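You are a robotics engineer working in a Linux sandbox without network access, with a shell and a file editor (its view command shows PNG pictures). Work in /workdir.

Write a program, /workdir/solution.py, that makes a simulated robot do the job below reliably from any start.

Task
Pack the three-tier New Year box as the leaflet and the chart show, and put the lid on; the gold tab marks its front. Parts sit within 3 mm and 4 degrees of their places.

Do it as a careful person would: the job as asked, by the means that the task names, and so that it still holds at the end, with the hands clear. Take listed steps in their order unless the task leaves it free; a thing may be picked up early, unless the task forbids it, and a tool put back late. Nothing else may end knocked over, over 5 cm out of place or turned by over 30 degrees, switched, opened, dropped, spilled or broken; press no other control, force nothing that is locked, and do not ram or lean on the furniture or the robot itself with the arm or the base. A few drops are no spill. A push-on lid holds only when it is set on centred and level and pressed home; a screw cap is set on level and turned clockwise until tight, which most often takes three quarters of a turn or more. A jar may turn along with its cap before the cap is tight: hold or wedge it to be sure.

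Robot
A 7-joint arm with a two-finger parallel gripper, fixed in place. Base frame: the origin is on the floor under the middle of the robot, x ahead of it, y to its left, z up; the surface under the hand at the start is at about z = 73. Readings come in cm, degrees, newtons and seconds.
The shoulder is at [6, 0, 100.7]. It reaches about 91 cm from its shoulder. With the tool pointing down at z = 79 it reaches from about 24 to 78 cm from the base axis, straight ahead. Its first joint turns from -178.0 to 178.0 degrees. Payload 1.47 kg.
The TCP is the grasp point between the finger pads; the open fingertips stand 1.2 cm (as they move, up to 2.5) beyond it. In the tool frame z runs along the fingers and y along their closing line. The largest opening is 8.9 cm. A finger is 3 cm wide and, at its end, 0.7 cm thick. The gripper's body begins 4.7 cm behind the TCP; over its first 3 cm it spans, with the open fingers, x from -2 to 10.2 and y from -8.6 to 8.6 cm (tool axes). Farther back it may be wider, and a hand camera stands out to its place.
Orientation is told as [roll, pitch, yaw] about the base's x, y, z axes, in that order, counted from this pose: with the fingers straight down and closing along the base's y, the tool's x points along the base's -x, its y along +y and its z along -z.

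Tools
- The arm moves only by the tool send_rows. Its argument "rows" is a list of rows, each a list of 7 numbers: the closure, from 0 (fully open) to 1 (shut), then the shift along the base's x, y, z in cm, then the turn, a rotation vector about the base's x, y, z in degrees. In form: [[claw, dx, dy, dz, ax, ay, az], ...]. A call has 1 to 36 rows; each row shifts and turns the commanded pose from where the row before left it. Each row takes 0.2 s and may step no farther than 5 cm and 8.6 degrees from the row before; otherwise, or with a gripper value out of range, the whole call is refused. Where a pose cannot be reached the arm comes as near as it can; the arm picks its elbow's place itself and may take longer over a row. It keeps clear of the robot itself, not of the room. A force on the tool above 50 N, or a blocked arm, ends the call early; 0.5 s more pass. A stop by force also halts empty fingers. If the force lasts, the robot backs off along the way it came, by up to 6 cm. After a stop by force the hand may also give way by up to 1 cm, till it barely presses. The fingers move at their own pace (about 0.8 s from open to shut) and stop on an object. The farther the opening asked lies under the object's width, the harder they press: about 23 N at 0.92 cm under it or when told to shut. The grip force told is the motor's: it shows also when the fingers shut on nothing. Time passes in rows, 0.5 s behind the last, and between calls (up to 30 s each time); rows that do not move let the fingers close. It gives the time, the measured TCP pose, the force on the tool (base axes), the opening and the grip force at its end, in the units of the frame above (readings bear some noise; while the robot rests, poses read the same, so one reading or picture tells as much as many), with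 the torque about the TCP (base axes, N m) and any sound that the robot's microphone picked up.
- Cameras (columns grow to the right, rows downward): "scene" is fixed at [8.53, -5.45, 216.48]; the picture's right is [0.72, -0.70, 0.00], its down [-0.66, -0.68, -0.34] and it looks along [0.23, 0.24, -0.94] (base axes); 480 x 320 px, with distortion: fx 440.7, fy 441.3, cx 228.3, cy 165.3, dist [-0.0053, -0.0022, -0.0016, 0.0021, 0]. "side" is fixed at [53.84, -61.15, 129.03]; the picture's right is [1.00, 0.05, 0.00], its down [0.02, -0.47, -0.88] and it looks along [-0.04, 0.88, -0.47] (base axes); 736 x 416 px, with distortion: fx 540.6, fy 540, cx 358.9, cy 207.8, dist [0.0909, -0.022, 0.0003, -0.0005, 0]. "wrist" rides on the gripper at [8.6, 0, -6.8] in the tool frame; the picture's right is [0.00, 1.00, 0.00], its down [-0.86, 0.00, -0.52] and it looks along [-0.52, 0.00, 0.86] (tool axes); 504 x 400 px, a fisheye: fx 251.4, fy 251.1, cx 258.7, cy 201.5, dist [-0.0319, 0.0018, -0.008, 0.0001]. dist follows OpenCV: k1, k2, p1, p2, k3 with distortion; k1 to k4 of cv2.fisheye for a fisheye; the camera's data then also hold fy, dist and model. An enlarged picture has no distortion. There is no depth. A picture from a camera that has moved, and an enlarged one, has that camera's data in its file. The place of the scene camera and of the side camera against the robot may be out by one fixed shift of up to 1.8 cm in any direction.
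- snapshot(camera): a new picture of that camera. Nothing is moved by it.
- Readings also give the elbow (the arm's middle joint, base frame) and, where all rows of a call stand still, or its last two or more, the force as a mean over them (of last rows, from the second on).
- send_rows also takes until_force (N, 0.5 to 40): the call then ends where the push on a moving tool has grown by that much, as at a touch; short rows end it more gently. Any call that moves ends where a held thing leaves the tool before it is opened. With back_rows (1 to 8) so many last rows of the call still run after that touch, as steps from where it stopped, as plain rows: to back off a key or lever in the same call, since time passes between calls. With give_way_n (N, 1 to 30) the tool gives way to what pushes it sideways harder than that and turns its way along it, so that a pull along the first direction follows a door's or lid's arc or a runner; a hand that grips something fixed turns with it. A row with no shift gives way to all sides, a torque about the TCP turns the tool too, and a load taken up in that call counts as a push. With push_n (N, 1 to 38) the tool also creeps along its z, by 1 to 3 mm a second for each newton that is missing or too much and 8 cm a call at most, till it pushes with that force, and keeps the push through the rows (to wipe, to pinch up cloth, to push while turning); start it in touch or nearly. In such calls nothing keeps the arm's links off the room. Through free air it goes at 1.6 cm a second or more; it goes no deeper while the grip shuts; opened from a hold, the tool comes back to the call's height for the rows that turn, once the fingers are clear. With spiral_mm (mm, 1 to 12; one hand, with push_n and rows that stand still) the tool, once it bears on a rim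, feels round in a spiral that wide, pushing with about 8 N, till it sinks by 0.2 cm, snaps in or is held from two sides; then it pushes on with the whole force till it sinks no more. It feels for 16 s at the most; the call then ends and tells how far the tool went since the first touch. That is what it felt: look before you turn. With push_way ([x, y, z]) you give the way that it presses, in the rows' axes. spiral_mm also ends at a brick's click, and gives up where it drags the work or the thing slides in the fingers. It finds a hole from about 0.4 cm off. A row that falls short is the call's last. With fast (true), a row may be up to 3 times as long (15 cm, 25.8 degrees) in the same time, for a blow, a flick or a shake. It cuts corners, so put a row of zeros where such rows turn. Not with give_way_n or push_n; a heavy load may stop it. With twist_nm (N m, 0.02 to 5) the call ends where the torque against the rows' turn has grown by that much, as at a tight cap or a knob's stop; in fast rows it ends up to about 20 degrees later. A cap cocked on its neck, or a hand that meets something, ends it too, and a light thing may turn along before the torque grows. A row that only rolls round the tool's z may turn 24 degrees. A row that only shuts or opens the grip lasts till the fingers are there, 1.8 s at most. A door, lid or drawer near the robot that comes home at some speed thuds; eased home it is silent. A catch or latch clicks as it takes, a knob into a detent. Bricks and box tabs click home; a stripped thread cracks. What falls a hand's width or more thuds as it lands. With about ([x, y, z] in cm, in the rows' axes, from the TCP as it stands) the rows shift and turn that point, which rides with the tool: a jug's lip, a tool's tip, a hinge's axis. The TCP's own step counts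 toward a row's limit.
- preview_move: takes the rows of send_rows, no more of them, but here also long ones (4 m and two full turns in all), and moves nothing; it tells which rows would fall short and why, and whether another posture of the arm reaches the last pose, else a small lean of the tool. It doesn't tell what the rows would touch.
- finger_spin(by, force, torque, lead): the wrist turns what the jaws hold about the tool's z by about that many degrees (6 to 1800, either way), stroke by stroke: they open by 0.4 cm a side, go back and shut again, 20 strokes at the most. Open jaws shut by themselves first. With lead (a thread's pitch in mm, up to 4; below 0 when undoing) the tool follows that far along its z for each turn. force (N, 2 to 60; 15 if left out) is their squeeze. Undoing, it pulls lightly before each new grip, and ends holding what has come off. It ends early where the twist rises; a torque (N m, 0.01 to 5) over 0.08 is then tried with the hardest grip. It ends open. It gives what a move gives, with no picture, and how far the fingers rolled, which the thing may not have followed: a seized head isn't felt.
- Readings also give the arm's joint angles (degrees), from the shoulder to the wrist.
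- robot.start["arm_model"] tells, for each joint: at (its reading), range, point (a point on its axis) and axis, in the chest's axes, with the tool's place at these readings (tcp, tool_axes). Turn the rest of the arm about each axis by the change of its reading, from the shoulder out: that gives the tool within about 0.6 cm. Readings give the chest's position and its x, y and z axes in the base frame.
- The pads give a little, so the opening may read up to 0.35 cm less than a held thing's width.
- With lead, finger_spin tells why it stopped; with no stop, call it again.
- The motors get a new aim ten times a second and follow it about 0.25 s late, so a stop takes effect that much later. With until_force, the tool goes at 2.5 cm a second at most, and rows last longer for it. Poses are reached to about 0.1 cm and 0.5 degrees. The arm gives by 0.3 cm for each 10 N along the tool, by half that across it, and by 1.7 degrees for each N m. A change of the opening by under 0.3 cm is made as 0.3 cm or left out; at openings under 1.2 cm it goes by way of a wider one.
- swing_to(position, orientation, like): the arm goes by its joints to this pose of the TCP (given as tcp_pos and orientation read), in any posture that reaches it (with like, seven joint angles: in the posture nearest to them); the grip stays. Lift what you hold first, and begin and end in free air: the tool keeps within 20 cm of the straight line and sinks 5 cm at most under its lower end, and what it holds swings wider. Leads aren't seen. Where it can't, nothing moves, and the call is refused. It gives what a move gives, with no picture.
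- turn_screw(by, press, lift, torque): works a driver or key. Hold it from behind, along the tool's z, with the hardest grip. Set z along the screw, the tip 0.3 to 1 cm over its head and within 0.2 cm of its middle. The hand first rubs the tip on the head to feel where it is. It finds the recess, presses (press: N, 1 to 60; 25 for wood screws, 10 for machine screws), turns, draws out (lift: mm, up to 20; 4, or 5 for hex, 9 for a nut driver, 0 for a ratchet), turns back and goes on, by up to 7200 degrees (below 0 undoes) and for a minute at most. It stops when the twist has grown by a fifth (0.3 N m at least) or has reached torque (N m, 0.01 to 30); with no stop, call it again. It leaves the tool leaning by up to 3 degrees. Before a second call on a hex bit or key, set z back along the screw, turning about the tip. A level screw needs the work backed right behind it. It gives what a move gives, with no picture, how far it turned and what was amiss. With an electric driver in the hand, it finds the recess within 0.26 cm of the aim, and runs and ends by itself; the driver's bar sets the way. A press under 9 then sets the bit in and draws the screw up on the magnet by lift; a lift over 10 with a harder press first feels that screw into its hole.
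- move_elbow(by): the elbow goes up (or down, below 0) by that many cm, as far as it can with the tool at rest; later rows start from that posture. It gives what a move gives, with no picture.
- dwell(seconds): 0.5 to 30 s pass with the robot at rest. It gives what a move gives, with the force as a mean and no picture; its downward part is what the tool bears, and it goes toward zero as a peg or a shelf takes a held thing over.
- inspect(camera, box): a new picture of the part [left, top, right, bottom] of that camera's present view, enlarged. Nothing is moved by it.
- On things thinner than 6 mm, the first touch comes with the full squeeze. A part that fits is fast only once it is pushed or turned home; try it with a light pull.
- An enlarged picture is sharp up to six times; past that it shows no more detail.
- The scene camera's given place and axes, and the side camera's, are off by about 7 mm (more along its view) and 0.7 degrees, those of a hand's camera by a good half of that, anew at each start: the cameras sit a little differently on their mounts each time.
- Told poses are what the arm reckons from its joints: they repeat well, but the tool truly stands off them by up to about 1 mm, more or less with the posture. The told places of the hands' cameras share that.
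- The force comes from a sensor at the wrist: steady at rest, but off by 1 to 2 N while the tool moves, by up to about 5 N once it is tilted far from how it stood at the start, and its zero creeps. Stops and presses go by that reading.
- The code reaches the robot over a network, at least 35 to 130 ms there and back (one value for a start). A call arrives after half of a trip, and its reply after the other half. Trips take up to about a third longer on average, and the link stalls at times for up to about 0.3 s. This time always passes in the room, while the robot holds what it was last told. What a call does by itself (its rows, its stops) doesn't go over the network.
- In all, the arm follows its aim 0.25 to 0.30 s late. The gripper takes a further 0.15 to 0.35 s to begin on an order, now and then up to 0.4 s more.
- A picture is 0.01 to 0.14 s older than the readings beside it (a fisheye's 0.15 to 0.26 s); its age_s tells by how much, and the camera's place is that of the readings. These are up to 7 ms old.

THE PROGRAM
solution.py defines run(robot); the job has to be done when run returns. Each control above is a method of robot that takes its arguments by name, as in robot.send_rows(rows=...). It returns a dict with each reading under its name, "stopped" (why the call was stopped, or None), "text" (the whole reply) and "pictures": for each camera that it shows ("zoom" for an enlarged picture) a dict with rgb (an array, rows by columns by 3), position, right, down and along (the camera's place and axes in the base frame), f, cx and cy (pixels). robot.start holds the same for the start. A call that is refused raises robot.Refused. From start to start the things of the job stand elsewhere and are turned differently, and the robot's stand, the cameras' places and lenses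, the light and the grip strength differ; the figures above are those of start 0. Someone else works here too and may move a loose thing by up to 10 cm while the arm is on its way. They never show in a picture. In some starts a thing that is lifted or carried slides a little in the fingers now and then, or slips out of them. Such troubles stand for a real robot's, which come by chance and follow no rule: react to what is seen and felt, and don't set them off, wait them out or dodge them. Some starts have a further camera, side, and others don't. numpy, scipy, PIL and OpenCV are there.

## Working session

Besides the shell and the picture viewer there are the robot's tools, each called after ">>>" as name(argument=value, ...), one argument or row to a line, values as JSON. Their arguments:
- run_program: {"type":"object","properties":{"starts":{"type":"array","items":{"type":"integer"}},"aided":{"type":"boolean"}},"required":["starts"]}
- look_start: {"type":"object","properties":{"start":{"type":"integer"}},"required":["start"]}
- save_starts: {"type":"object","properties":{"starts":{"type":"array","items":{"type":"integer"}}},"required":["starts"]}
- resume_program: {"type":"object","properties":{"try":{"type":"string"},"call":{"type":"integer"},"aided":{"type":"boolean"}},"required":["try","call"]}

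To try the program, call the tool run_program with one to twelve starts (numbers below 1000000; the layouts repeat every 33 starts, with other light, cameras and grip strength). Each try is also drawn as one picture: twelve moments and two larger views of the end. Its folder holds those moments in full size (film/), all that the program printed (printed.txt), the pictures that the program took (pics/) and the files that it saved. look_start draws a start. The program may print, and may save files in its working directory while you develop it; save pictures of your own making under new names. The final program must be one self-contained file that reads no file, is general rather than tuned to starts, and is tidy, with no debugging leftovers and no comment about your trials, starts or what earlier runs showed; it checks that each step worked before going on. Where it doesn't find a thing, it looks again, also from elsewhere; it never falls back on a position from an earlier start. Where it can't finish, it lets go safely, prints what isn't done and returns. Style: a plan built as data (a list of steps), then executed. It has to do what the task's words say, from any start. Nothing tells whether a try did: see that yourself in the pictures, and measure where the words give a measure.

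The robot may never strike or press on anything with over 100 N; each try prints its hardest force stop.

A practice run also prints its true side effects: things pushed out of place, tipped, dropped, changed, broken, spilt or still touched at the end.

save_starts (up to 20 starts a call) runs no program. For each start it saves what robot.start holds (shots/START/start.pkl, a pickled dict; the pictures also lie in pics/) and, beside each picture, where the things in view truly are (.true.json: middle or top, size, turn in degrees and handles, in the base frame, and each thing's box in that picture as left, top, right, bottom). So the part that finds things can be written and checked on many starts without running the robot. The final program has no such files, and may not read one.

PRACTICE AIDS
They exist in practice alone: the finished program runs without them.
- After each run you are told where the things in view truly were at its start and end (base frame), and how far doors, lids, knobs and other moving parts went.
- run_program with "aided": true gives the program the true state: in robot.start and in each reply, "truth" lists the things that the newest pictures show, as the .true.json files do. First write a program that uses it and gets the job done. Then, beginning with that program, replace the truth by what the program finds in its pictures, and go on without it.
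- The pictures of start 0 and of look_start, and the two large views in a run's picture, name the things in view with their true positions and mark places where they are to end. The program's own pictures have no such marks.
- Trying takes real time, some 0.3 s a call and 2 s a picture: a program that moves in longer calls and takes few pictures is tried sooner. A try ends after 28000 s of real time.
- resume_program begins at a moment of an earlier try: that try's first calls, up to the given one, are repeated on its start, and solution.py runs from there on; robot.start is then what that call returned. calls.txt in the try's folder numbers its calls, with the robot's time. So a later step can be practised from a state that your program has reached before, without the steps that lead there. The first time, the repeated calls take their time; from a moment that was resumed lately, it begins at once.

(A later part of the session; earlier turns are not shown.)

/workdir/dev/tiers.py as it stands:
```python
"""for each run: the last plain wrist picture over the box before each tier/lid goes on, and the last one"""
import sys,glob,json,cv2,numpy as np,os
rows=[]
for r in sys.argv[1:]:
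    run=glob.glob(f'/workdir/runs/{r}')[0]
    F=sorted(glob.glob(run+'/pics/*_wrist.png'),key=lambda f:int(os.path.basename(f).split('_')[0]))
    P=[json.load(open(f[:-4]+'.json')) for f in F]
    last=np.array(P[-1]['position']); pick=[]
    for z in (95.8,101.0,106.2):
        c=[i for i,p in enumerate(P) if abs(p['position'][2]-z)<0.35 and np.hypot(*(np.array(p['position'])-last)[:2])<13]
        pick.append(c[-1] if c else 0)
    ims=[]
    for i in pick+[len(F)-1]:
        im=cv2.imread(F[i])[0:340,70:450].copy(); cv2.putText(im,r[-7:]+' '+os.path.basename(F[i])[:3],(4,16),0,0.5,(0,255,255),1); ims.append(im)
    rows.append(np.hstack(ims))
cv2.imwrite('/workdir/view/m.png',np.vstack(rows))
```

View /workdir/view/m.png

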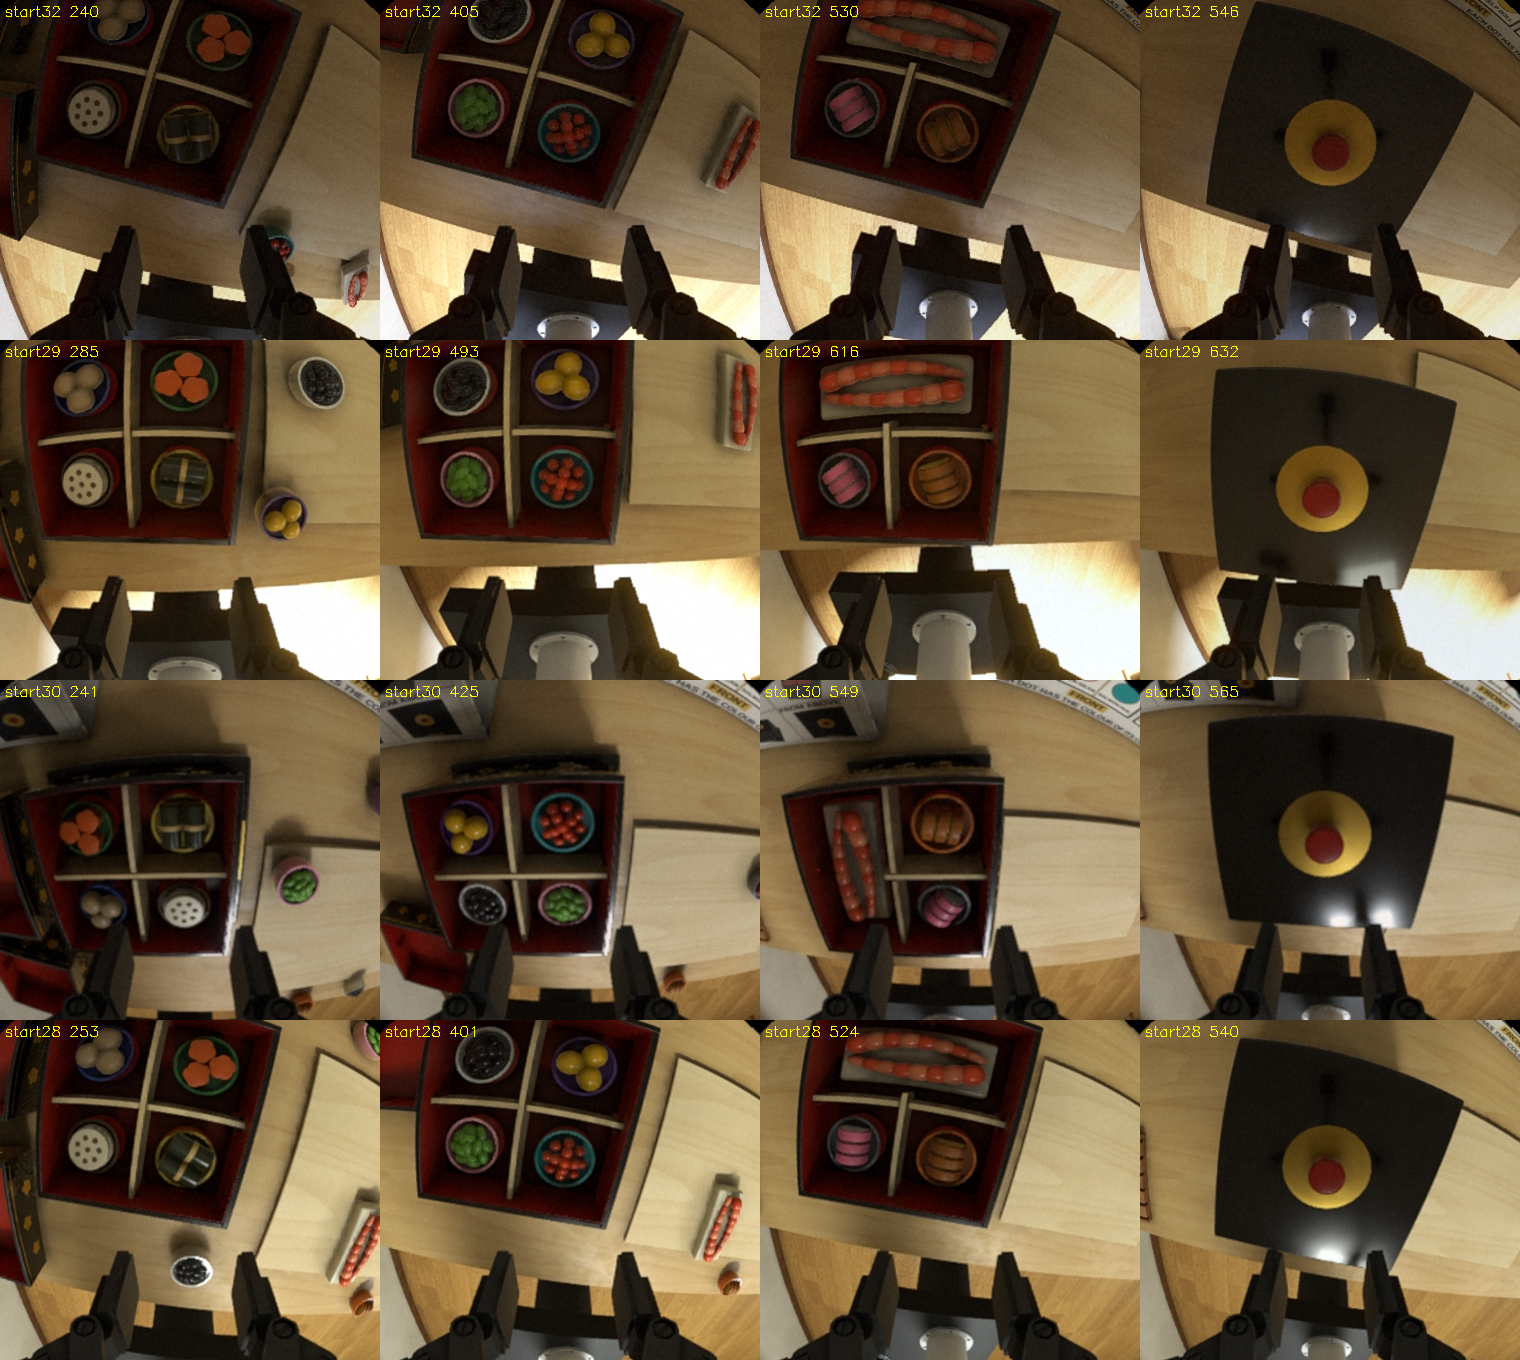

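View /workdir/runs/053_start29/film.png

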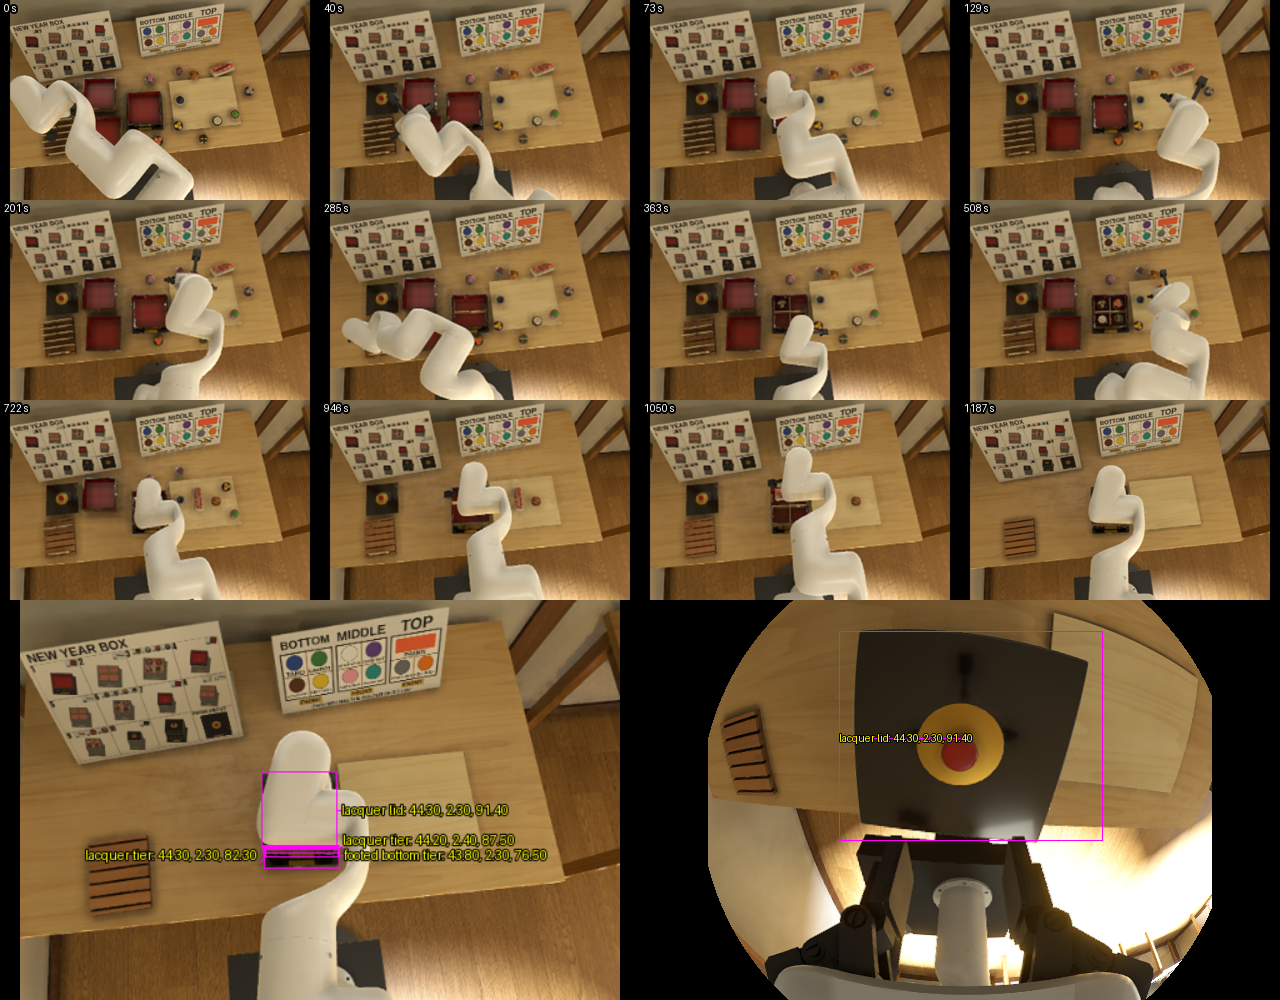

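>>> run_program(
  starts=[56,59,176,180,185],
  aided=false,
)

```text
start 56: the program ran to its end; ended at 1091 s after 528 calls; force stops 0; side effects: none; picture: runs/054_start56/film.png
truly, at the start (base frame, cm): footed bottom tier middle [54.2, -0.4, 76.5], turned -92.0 degrees; lacquer tier middle [40.0, 21.7, 75.9], turned -90.0 degrees; lacquer tier middle [65.9, 20.5, 75.9], turned -84.0 degrees; lacquer lid middle [64.6, 41.6, 74.6], turned 2.0 degrees; long divider middle [51.2, 38.3, 75.6], turned -113.0 degrees; long divider middle [48.5, 39.4, 75.6], turned -113.0 degrees; long divider middle [45.7, 40.6, 75.6], turned -113.0 degrees; long divider middle [42.9, 41.8, 75.6], turned -113.0 degrees; long divider middle [40.2, 42.9, 75.6], turned -113.0 degrees; short divider middle [37.5, 44.3, 75.6], turned -113.0 degrees; taro cup middle [60.5, -17.5, 75.8], turned 108.0 degrees; carrot cup middle [69.6, -49.2, 74.8], turned 2.0 degrees; lotus root cup middle [45.5, -24.8, 75.8], turned -27.0 degrees; kelp roll cup middle [71.8, -7.9, 74.8], turned -79.0 degrees; black bean cup middle [37.6, -1.9, 74.8], turned 111.0 degrees; chestnut cup middle [54.9, -40.9, 75.8], turned -52.0 degrees
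truly, at the end (base frame, cm): footed bottom tier middle [54.2, -0.4, 76.5], turned -92.0 degrees; lacquer tier middle [54.6, -0.4, 82.3], turned -92.0 degrees; lacquer tier middle [54.6, -0.3, 87.5], turned -92.0 degrees; lacquer lid middle [54.7, -0.4, 91.4], turned -2.0 degrees; long divider middle [54.6, -0.5, 76.9], turned -92.0 degrees; long divider middle [54.6, -0.3, 87.3], turned -92.0 degrees; long divider middle [54.6, -0.4, 82.1], turned -92.0 degrees; long divider middle [54.6, -0.4, 76.9], turned 177.0 degrees; long divider middle [54.7, -0.4, 82.1], turned 178.0 degrees; short divider middle [51.4, -0.2, 87.3], turned -2.0 degrees; taro cup middle [58.5, 3.2, 76.9], turned 166.0 degrees; carrot cup middle [58.3, -4.4, 76.9], turned -1.0 degrees; lotus root cup middle [51.1, 3.6, 76.9], turned 45.0 degrees; kelp roll cup middle [50.8, -4.1, 76.9], turned -126.0 degrees; black bean cup middle [58.5, 3.2, 82.1], turned -147.0 degrees; chestnut cup middle [58.3, -4.3, 82.1], turned -55.0 degrees
done: find the parts
done: bottom tier: divider from left to right
done: bottom tier: divider from front to back
done: bottom tier: taro
done: bottom tier: carrot
done: bottom tier: lotus root
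done: bottom tier: kelp roll
done: bottom tier: check
done: make room round the box
done: middle tier on
done: middle tier: divider from left to right
done: middle tier: divider from front to back
done: middle tier: black beans
done: middle tier: chestnuts
done: middle tier: green beans
done: middle tier: salmon roe
done: middle tier: check
done: top tier on
done: top tier: divider from left to right
done: top tier: short divider in the front half
done: top tier: prawns
done: top tier: fish cake
done: top tier: egg roll
done: top tier: check
done: lid on

start 59: the program ran to its end; ended at 1056 s after 522 calls; force stops 0; side effects: none; picture: runs/054_start59/film.png
truly, at the start (base frame, cm): footed bottom tier middle [39.6, 41.4, 76.5], turned -51.0 degrees; lacquer tier middle [15.7, 47.0, 75.9], turned -138.0 degrees; lacquer tier middle [30.8, 61.2, 75.9], turned -54.0 degrees; lacquer lid middle [19.2, 81.0, 74.6], turned 122.0 degrees; long divider middle [9.7, 67.8, 75.6], turned -45.0 degrees; long divider middle [7.6, 65.7, 75.6], turned -45.0 degrees; long divider middle [5.4, 63.5, 75.6], turned -45.0 degrees; long divider middle [3.3, 61.4, 75.6], turned -45.0 degrees; long divider middle [1.2, 59.3, 75.6], turned -45.0 degrees; short divider middle [-1.1, 57.3, 75.6], turned -45.0 degrees; taro cup middle [55.2, 28.8, 75.8], turned -129.0 degrees; carrot cup middle [71.5, 34.6, 74.8], turned -63.0 degrees; lotus root cup middle [76.7, 28.6, 74.8], turned 44.0 degrees; kelp roll cup middle [78.7, 13.4, 75.8], turned 50.0 degrees; black bean cup middle [37.9, 22.4, 74.8], turned -146.0 degrees; chestnut cup middle [27.1, 27.6, 74.8], turned 44.0 degrees
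truly, at the end (base frame, cm): footed bottom tier middle [39.6, 41.5, 76.5], turned -51.0 degrees; lacquer tier middle [39.9, 41.8, 82.3], turned -141.0 degrees; lacquer tier middle [39.8, 41.8, 87.5], turned -141.0 degrees; lacquer lid middle [39.8, 41.9, 91.4], turned 39.0 degrees; long divider middle [39.9, 41.8, 76.9], turned -51.0 degrees; long divider middle [39.8, 41.9, 87.3], turned -51.0 degrees; long divider middle [39.9, 41.8, 82.1], turned -51.0 degrees; long divider middle [39.9, 41.8, 76.9], turned -141.0 degrees; long divider middle [39.9, 41.9, 82.1], turned -141.0 degrees; short divider middle [37.3, 39.8, 87.3], turned 39.0 degrees; taro cup middle [40.5, 47.1, 76.9], turned -120.0 degrees; carrot cup middle [45.3, 41.2, 76.9], turned 5.0 degrees; lotus root cup middle [34.8, 42.3, 76.9], turned 98.0 degrees; kelp roll cup middle [39.4, 36.5, 76.9], turned 98.0 degrees; black bean cup middle [40.5, 47.2, 82.1], turned -32.0 degrees; chestnut cup middle [45.2, 41.4, 82.1], turned 39.0 degrees
done: find the parts
done: bottom tier: divider from left to right
done: bottom tier: divider from front to back
done: bottom tier: taro
done: bottom tier: carrot
done: bottom tier: lotus root
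done: bottom tier: kelp roll
done: bottom tier: check
done: make room round the box
done: middle tier on
done: middle tier: divider from left to right
done: middle tier: divider from front to back
done: middle tier: black beans
done: middle tier: chestnuts
done: middle tier: green beans
done: middle tier: salmon roe
done: middle tier: check
done: top tier on
done: top tier: divider from left to right
done: top tier: short divider in the front half
done: top tier: prawns
done: top tier: fish cake
done: top tier: egg roll
done: top tier: check
done: lid on

start 176: the program ran to its end; ended at 1147 s after 543 calls; force stops 0; side effects: none; picture: runs/054_start176/film.png
truly, at the start (base frame, cm): footed bottom tier middle [48.7, 38.0, 76.5], turned -133.0 degrees; lacquer tier middle [25.9, 32.5, 75.9], turned 132.0 degrees; lacquer tier middle [36.3, 56.0, 75.9], turned -37.0 degrees; lacquer lid middle [20.5, 74.6, 74.6], turned 134.0 degrees; long divider middle [11.5, 62.9, 75.6], turned -36.0 degrees; long divider middle [9.7, 60.4, 75.6], turned -36.0 degrees; long divider middle [8.0, 58.0, 75.6], turned -36.0 degrees; long divider middle [6.2, 55.6, 75.6], turned -36.0 degrees; long divider middle [4.4, 53.2, 75.6], turned -36.0 degrees; short divider middle [2.5, 50.9, 75.6], turned -36.0 degrees; taro cup middle [75.6, -9.7, 74.8], turned 41.0 degrees; carrot cup middle [48.6, 8.5, 75.8], turned 117.0 degrees; lotus root cup middle [73.1, 12.2, 75.8], turned -86.0 degrees; kelp roll cup middle [71.4, 3.5, 75.8], turned -133.0 degrees; black bean cup middle [43.2, 4.1, 74.8], turned 130.0 degrees; chestnut cup middle [38.6, 24.4, 74.8], turned 8.0 degrees
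truly, at the end (base frame, cm): footed bottom tier middle [48.8, 38.0, 76.5], turned -133.0 degrees; lacquer tier middle [49.1, 37.9, 87.5], turned 137.0 degrees; lacquer tier middle [49.1, 37.8, 82.3], turned -43.0 degrees; lacquer lid middle [49.2, 37.9, 91.4], turned 137.0 degrees; long divider middle [49.0, 37.8, 76.9], turned -133.0 degrees; long divider middle [49.1, 37.9, 87.3], turned -133.0 degrees; long divider middle [49.1, 37.8, 82.1], turned -133.0 degrees; long divider middle [49.0, 37.8, 76.9], turned 137.0 degrees; long divider middle [49.1, 37.8, 82.1], turned 137.0 degrees; short divider middle [46.8, 40.1, 87.3], turned -43.0 degrees; taro cup middle [54.4, 37.9, 76.9], turned 58.0 degrees; carrot cup middle [49.3, 32.4, 76.9], turned 104.0 degrees; lotus root cup middle [49.0, 43.0, 76.9], turned -99.0 degrees; kelp roll cup middle [43.9, 37.6, 76.9], turned -131.0 degrees; black bean cup middle [54.4, 37.9, 82.1], turned 132.0 degrees; chestnut cup middle [49.4, 32.5, 82.1], turned -95.0 degrees
done: find the parts
done: bottom tier: divider from left to right
done: bottom tier: divider from front to back
done: bottom tier: taro
done: bottom tier: carrot
done: bottom tier: lotus root
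done: bottom tier: kelp roll
done: bottom tier: check
done: make room round the box
done: middle tier on
done: middle tier: divider from left to right
done: middle tier: divider from front to back
done: middle tier: black beans
done: middle tier: chestnuts
done: middle tier: green beans
done: middle tier: salmon roe
done: middle tier: check
done: top tier on
done: top tier: divider from left to right
done: top tier: short divider in the front half
done: top tier: prawns
done: top tier: fish cake
egg roll: the egg roll is not where it was
done: top tier: egg roll
done: top tier: check
done: lid on

start 180: the program ran to its end; ended at 954 s after 479 calls; force stops 0; side effects: none; picture: runs/054_start180/film.png
truly, at the start (base frame, cm): footed bottom tier middle [54.6, 10.8, 76.5], turned -93.0 degrees; lacquer tier middle [42.3, 30.1, 75.9], turned -89.0 degrees; lacquer tier middle [62.5, 31.9, 75.9], turned -78.0 degrees; lacquer lid middle [63.7, 53.4, 74.6], turned -2.0 degrees; long divider middle [51.2, 55.1, 75.6], turned -79.0 degrees; long divider middle [48.2, 54.6, 75.6], turned -79.0 degrees; long divider middle [45.3, 54.0, 75.6], turned -79.0 degrees; long divider middle [42.3, 53.5, 75.6], turned -79.0 degrees; long divider middle [39.4, 52.9, 75.6], turned -79.0 degrees; short divider middle [36.4, 52.6, 75.6], turned -79.0 degrees; taro cup middle [46.5, -8.2, 75.8], turned 78.0 degrees; carrot cup middle [56.2, -10.3, 75.8], turned 142.0 degrees; lotus root cup middle [35.0, 13.6, 74.8], turned 96.0 degrees; kelp roll cup middle [36.9, -17.9, 74.8], turned 61.0 degrees; black bean cup middle [69.4, 5.1, 74.8], turned -112.0 degrees; chestnut cup middle [31.2, -5.8, 74.8], turned -138.0 degrees
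truly, at the end (base frame, cm): footed bottom tier middle [54.6, 10.8, 76.5], turned -93.0 degrees; lacquer tier middle [55.0, 10.9, 82.3], turned -93.0 degrees; lacquer tier middle [54.9, 10.9, 87.5], turned -93.0 degrees; lacquer lid middle [55.0, 11.0, 91.4], turned -93.0 degrees; long divider middle [55.0, 10.8, 76.9], turned -93.0 degrees; long divider middle [55.0, 11.0, 87.3], turned -93.0 degrees; long divider middle [55.0, 10.9, 82.1], turned -93.0 degrees; long divider middle [55.0, 10.8, 76.9], turned 176.0 degrees; long divider middle [55.0, 10.8, 82.1], turned 177.0 degrees; short divider middle [51.8, 11.2, 87.3], turned -3.0 degrees; taro cup middle [59.0, 14.2, 76.9], turned 135.0 degrees; carrot cup middle [58.6, 6.8, 76.9], turned -162.0 degrees; lotus root cup middle [51.5, 14.9, 76.9], turned 77.0 degrees; kelp roll cup middle [51.2, 7.4, 76.9], turned 133.0 degrees; black bean cup middle [59.1, 14.5, 82.1], turned -71.0 degrees; chestnut cup middle [58.6, 7.0, 82.1], turned -81.0 degrees
done: find the parts
done: bottom tier: divider from left to right
done: bottom tier: divider from front to back
done: bottom tier: taro
done: bottom tier: carrot
done: bottom tier: lotus root
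done: bottom tier: kelp roll
done: bottom tier: check
done: make room round the box
done: middle tier on
done: middle tier: divider from left to right
done: middle tier: divider from front to back
done: middle tier: black beans
done: middle tier: chestnuts
done: middle tier: green beans
done: middle tier: salmon roe
done: middle tier: check
done: top tier on
done: top tier: divider from left to right
done: top tier: short divider in the front half
done: top tier: prawns
done: top tier: fish cake
done: top tier: egg roll
done: top tier: check
done: lid on

start 185: the program ran to its end; ended at 1204 s after 572 calls; force stops 0; side effects: none; picture: runs/054_start185/film.png
truly, at the start (base frame, cm): footed bottom tier middle [49.8, -10.9, 76.5], turned -88.0 degrees; lacquer tier middle [35.7, 9.6, 75.9], turned -81.0 degrees; lacquer tier middle [57.1, 9.7, 75.9], turned -80.0 degrees; lacquer lid middle [60.7, 36.3, 74.6], turned -177.0 degrees; long divider middle [47.9, 28.1, 75.6], turned -90.0 degrees; long divider middle [44.9, 28.1, 75.6], turned -90.0 degrees; long divider middle [41.9, 28.1, 75.6], turned -90.0 degrees; long divider middle [38.9, 28.1, 75.6], turned -90.0 degrees; long divider middle [35.9, 28.1, 75.6], turned -90.0 degrees; short divider middle [32.9, 28.3, 75.6], turned -90.0 degrees; taro cup middle [42.1, -24.8, 75.8], turned 160.0 degrees; carrot cup middle [66.7, -60.7, 74.8], turned -1.0 degrees; lotus root cup middle [30.9, -11.8, 74.8], turned -56.0 degrees; kelp roll cup middle [29.7, -37.4, 74.8], turned 108.0 degrees; black bean cup middle [51.6, -49.5, 75.8], turned 69.0 degrees; chestnut cup middle [54.6, -41.0, 75.8], turned 169.0 degrees
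truly, at the end (base frame, cm): footed bottom tier middle [49.8, -10.9, 76.5], turned -88.0 degrees; lacquer tier middle [50.2, -10.9, 82.3], turned -89.0 degrees; lacquer tier middle [50.2, -11.0, 87.5], turned -89.0 degrees; lacquer lid middle [50.2, -11.0, 91.4], turned -179.0 degrees; long divider middle [50.2, -10.9, 76.9], turned 92.0 degrees; long divider middle [50.2, -11.1, 87.3], turned 91.0 degrees; long divider middle [50.2, -10.9, 82.1], turned 92.0 degrees; long divider middle [50.1, -10.9, 76.9], turned -178.0 degrees; long divider middle [50.2, -11.0, 82.1], turned -179.0 degrees; short divider middle [47.0, -11.0, 87.3], turned 1.0 degrees; taro cup middle [53.9, -7.2, 76.9], turned 177.0 degrees; carrot cup middle [54.1, -14.7, 76.9], turned 10.0 degrees; lotus root cup middle [46.4, -7.3, 76.9], turned -69.0 degrees; kelp roll cup middle [46.7, -14.8, 76.9], turned 124.0 degrees; black bean cup middle [53.9, -7.2, 82.1], turned 71.0 degrees; chestnut cup middle [54.1, -14.6, 82.1], turned 171.0 degrees
done: find the parts
done: bottom tier: divider from left to right
done: bottom tier: divider from front to back
done: bottom tier: taro
carrot: the carrot is not where it was
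done: bottom tier: carrot
done: bottom tier: lotus root
done: bottom tier: kelp roll
done: bottom tier: check
done: make room round the box
done: middle tier on
done: middle tier: divider from left to right
done: middle tier: divider from front to back
done: middle tier: black beans
done: middle tier: chestnuts
done: middle tier: green beans
done: middle tier: salmon roe
done: middle tier: check
done: top tier on
done: top tier: divider from left to right
done: top tier: short divider in the front half
done: top tier: prawns
done: top tier: fish cake
done: top tier: egg roll
done: top tier: check
done: lid on
```

```bash
cd /workdir && wc -l solution.py && python3 -m py_compile solution.py && echo compiled && grep -n -i -E "truth|open\(|pickle|\.save\(|imwrite|debug|start [0-9]" solution.py | head -20; python3 dev/tiers.py 054_start56 054_start59 054_start176 054_start180 054_start185 053_start31; ls -la view/m.png
```

```text
2299 solution.py
compiled
-rw-r--r-- 1 agent agent 4628573 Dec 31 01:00 view/m.png
```

View /workdir/view/m.png

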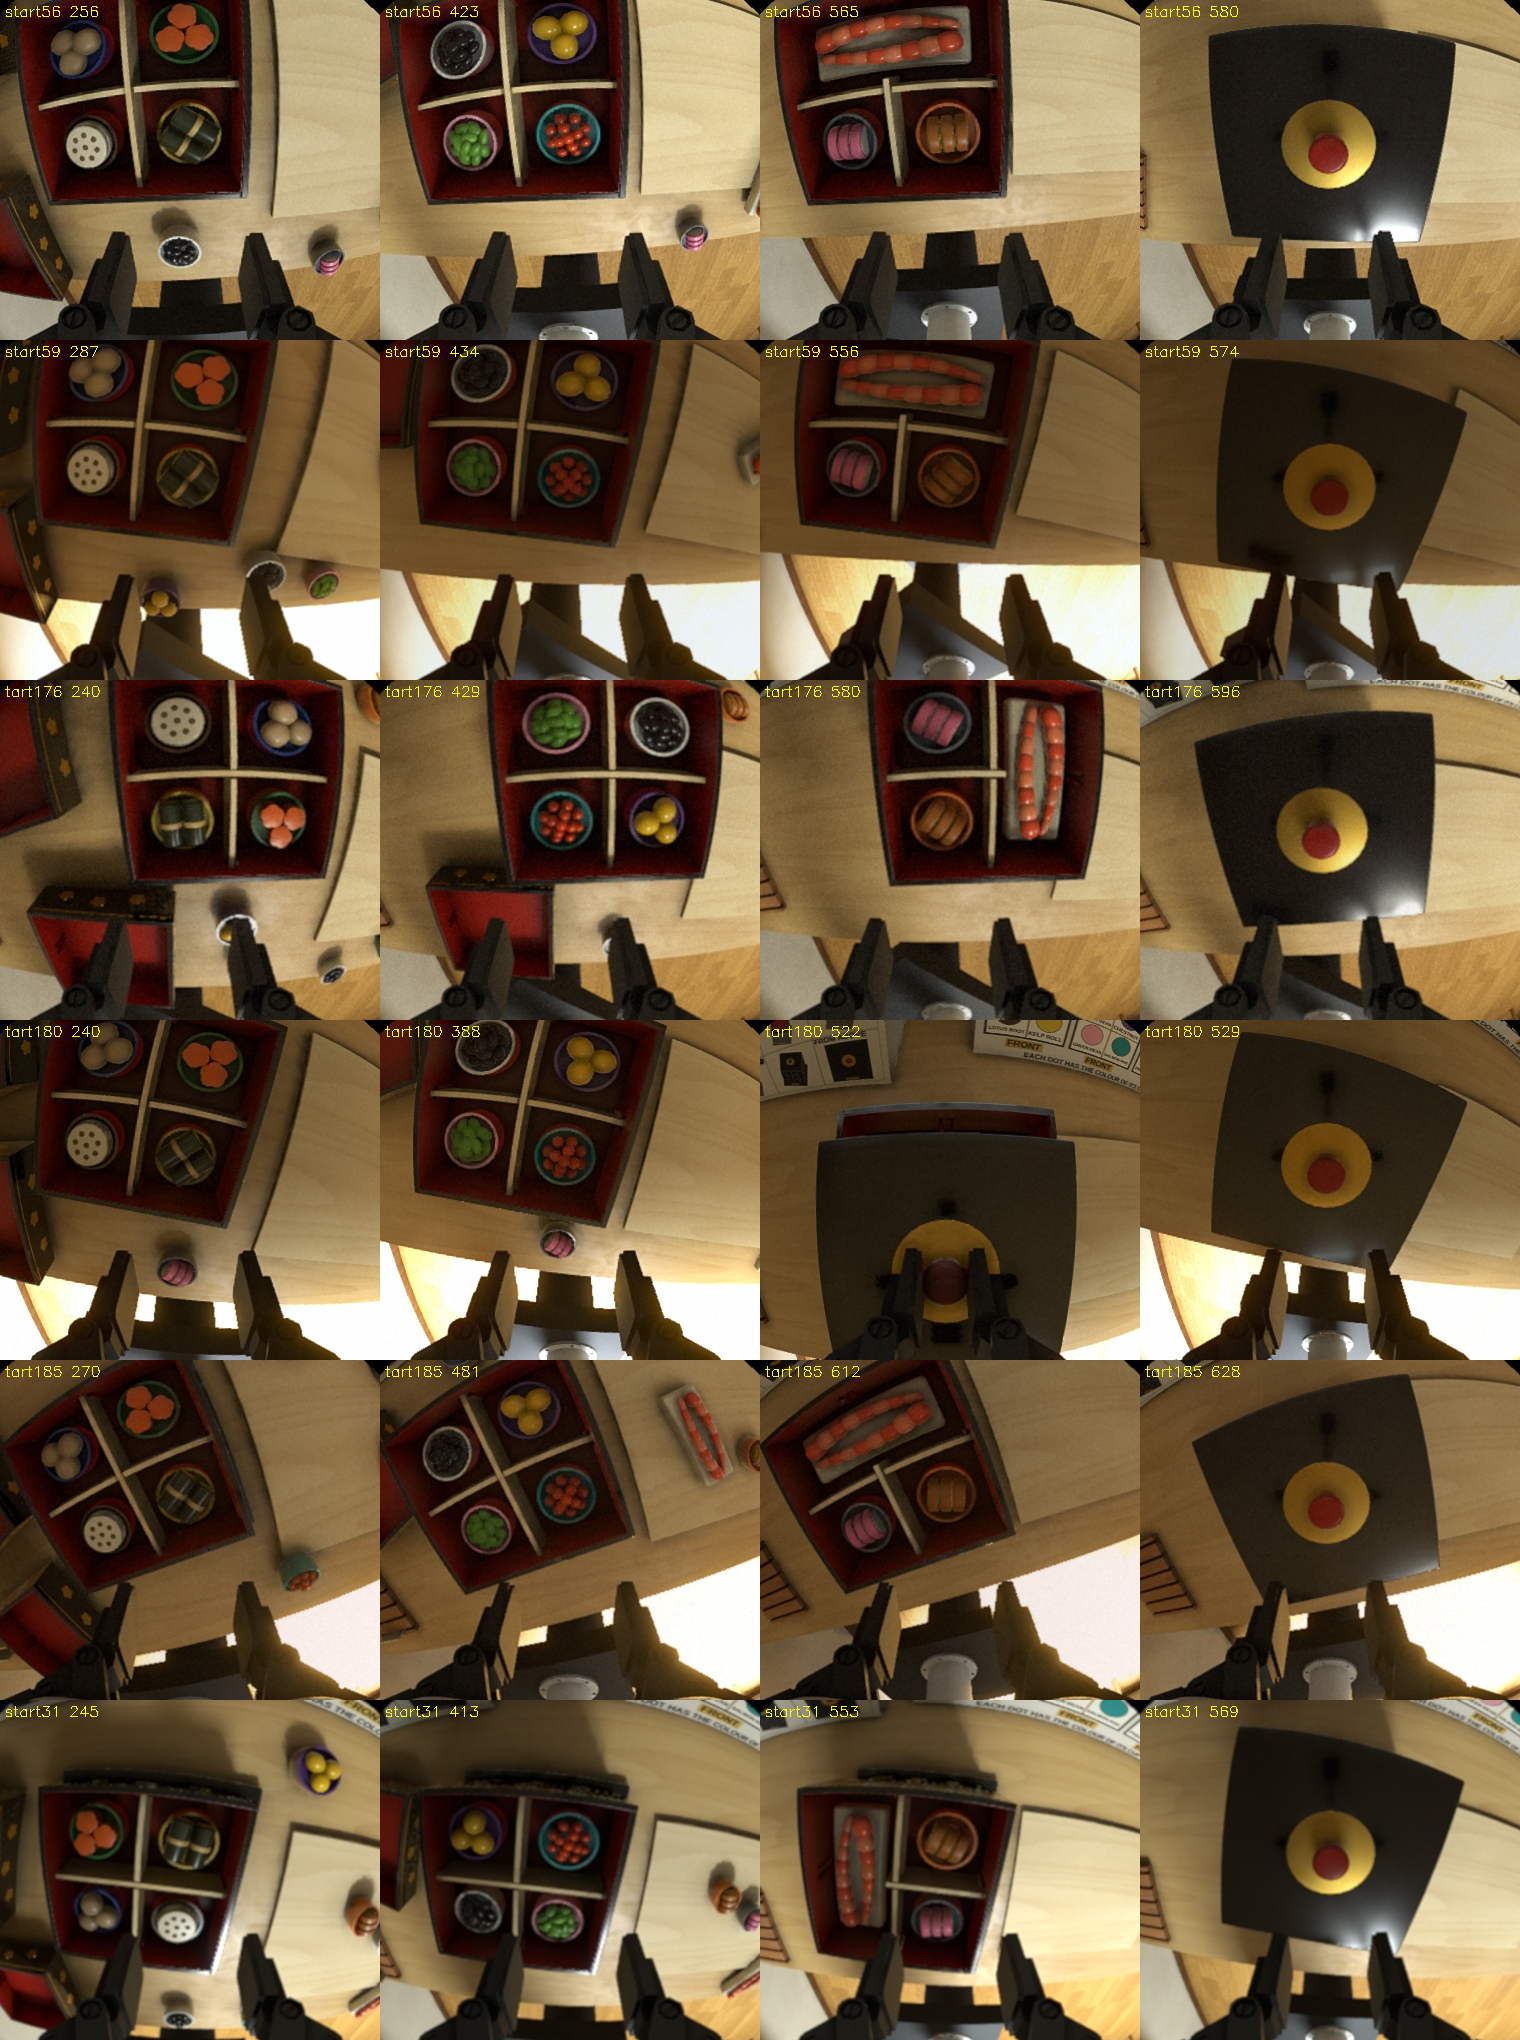

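```bash
cd /workdir && cat dev/tiers.py | head -40; d=$(ls -d */054_start180 054_start180 2>/dev/null | head -1); echo $d; ls $d/pics | grep png | tail -22; tail -15 $d/printed.txt
```

```text
"""for each run: the last plain wrist picture over the box before each tier/lid goes on, and the last one"""
import sys,glob,json,cv2,numpy as np,os
rows=[]
for r in sys.argv[1:]:
    run=glob.glob(f'/workdir/runs/{r}')[0]
    F=sorted(glob.glob(run+'/pics/*_wrist.png'),key=lambda f:int(os.path.basename(f).split('_')[0]))
    P=[json.load(open(f[:-4]+'.json')) for f in F]
    last=np.array(P[-1]['position']); pick=[]
    for z in (95.8,101.0,106.2):
        c=[i for i,p in enumerate(P) if abs(p['position'][2]-z)<0.35 and np.hypot(*(np.array(p['position'])-last)[:2])<13]
        pick.append(c[-1] if c else 0)
    ims=[]
    for i in pick+[len(F)-1]:
        im=cv2.imread(F[i])[0:340,70:450].copy(); cv2.putText(im,r[-7:]+' '+os.path.basename(F[i])[:3],(4,16),0,0.5,(0,255,255),1); ims.append(im)
    rows.append(np.hstack(ims))
cv2.imwrite('/workdir/view/m.png',np.vstack(rows))
runs/054_start180
465_zoom.png
467_zoom.png
469_zoom.png
472_zoom.png
478_wrist.png
484_wrist.png
485_zoom.png
487_zoom.png
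489_zoom.png
491_zoom.png
498_wrist.png
504_wrist.png
505_zoom.png
507_wrist.png
508_zoom.png
510_wrist.png
511_zoom.png
513_wrist.png
514_zoom.png
516_zoom.png
522_wrist.png
529_wrist.png
done: middle tier: divider from left to right
done: middle tier: divider from front to back
done: middle tier: black beans
done: middle tier: chestnuts
done: middle tier: green beans
done: middle tier: salmon roe
done: middle tier: check
done: top tier on
done: top tier: divider from left to right
done: top tier: short divider in the front half
done: top tier: prawns
done: top tier: fish cake
done: top tier: egg roll
done: top tier: check
done: lid on
```

```bash
cd /workdir && python3 -c "
import cv2,numpy as np
d='runs/054_start180/pics/'
ims=[cv2.resize(cv2.imread(d+f),(504,400)) for f in ['507_wrist.png','510_wrist.png','513_wrist.png']]
cv2.imwrite('view/t180.png',np.hstack(ims))"
```

```text
(no output)
```

View /workdir/view/t180.png

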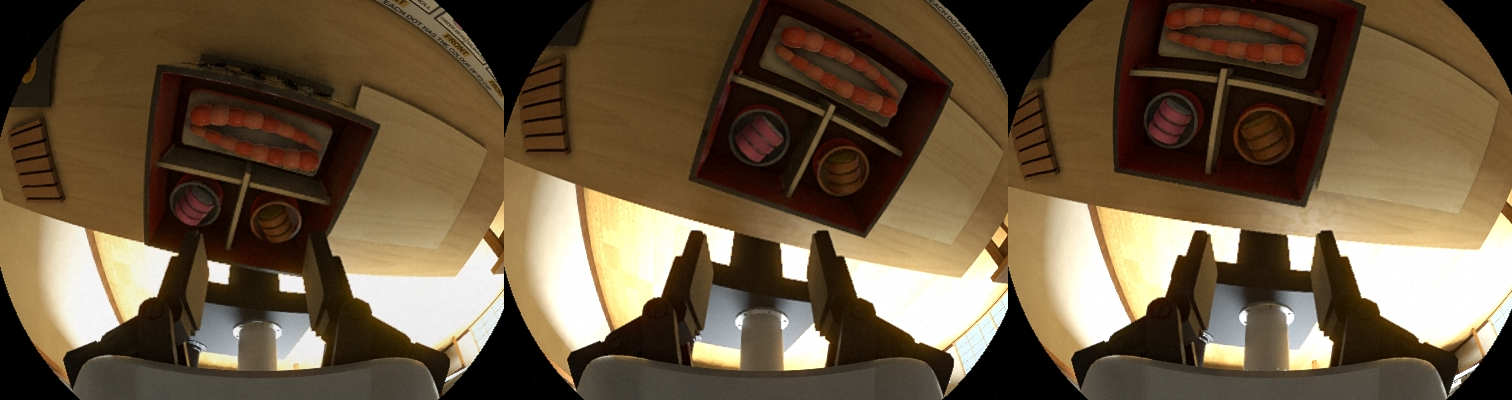

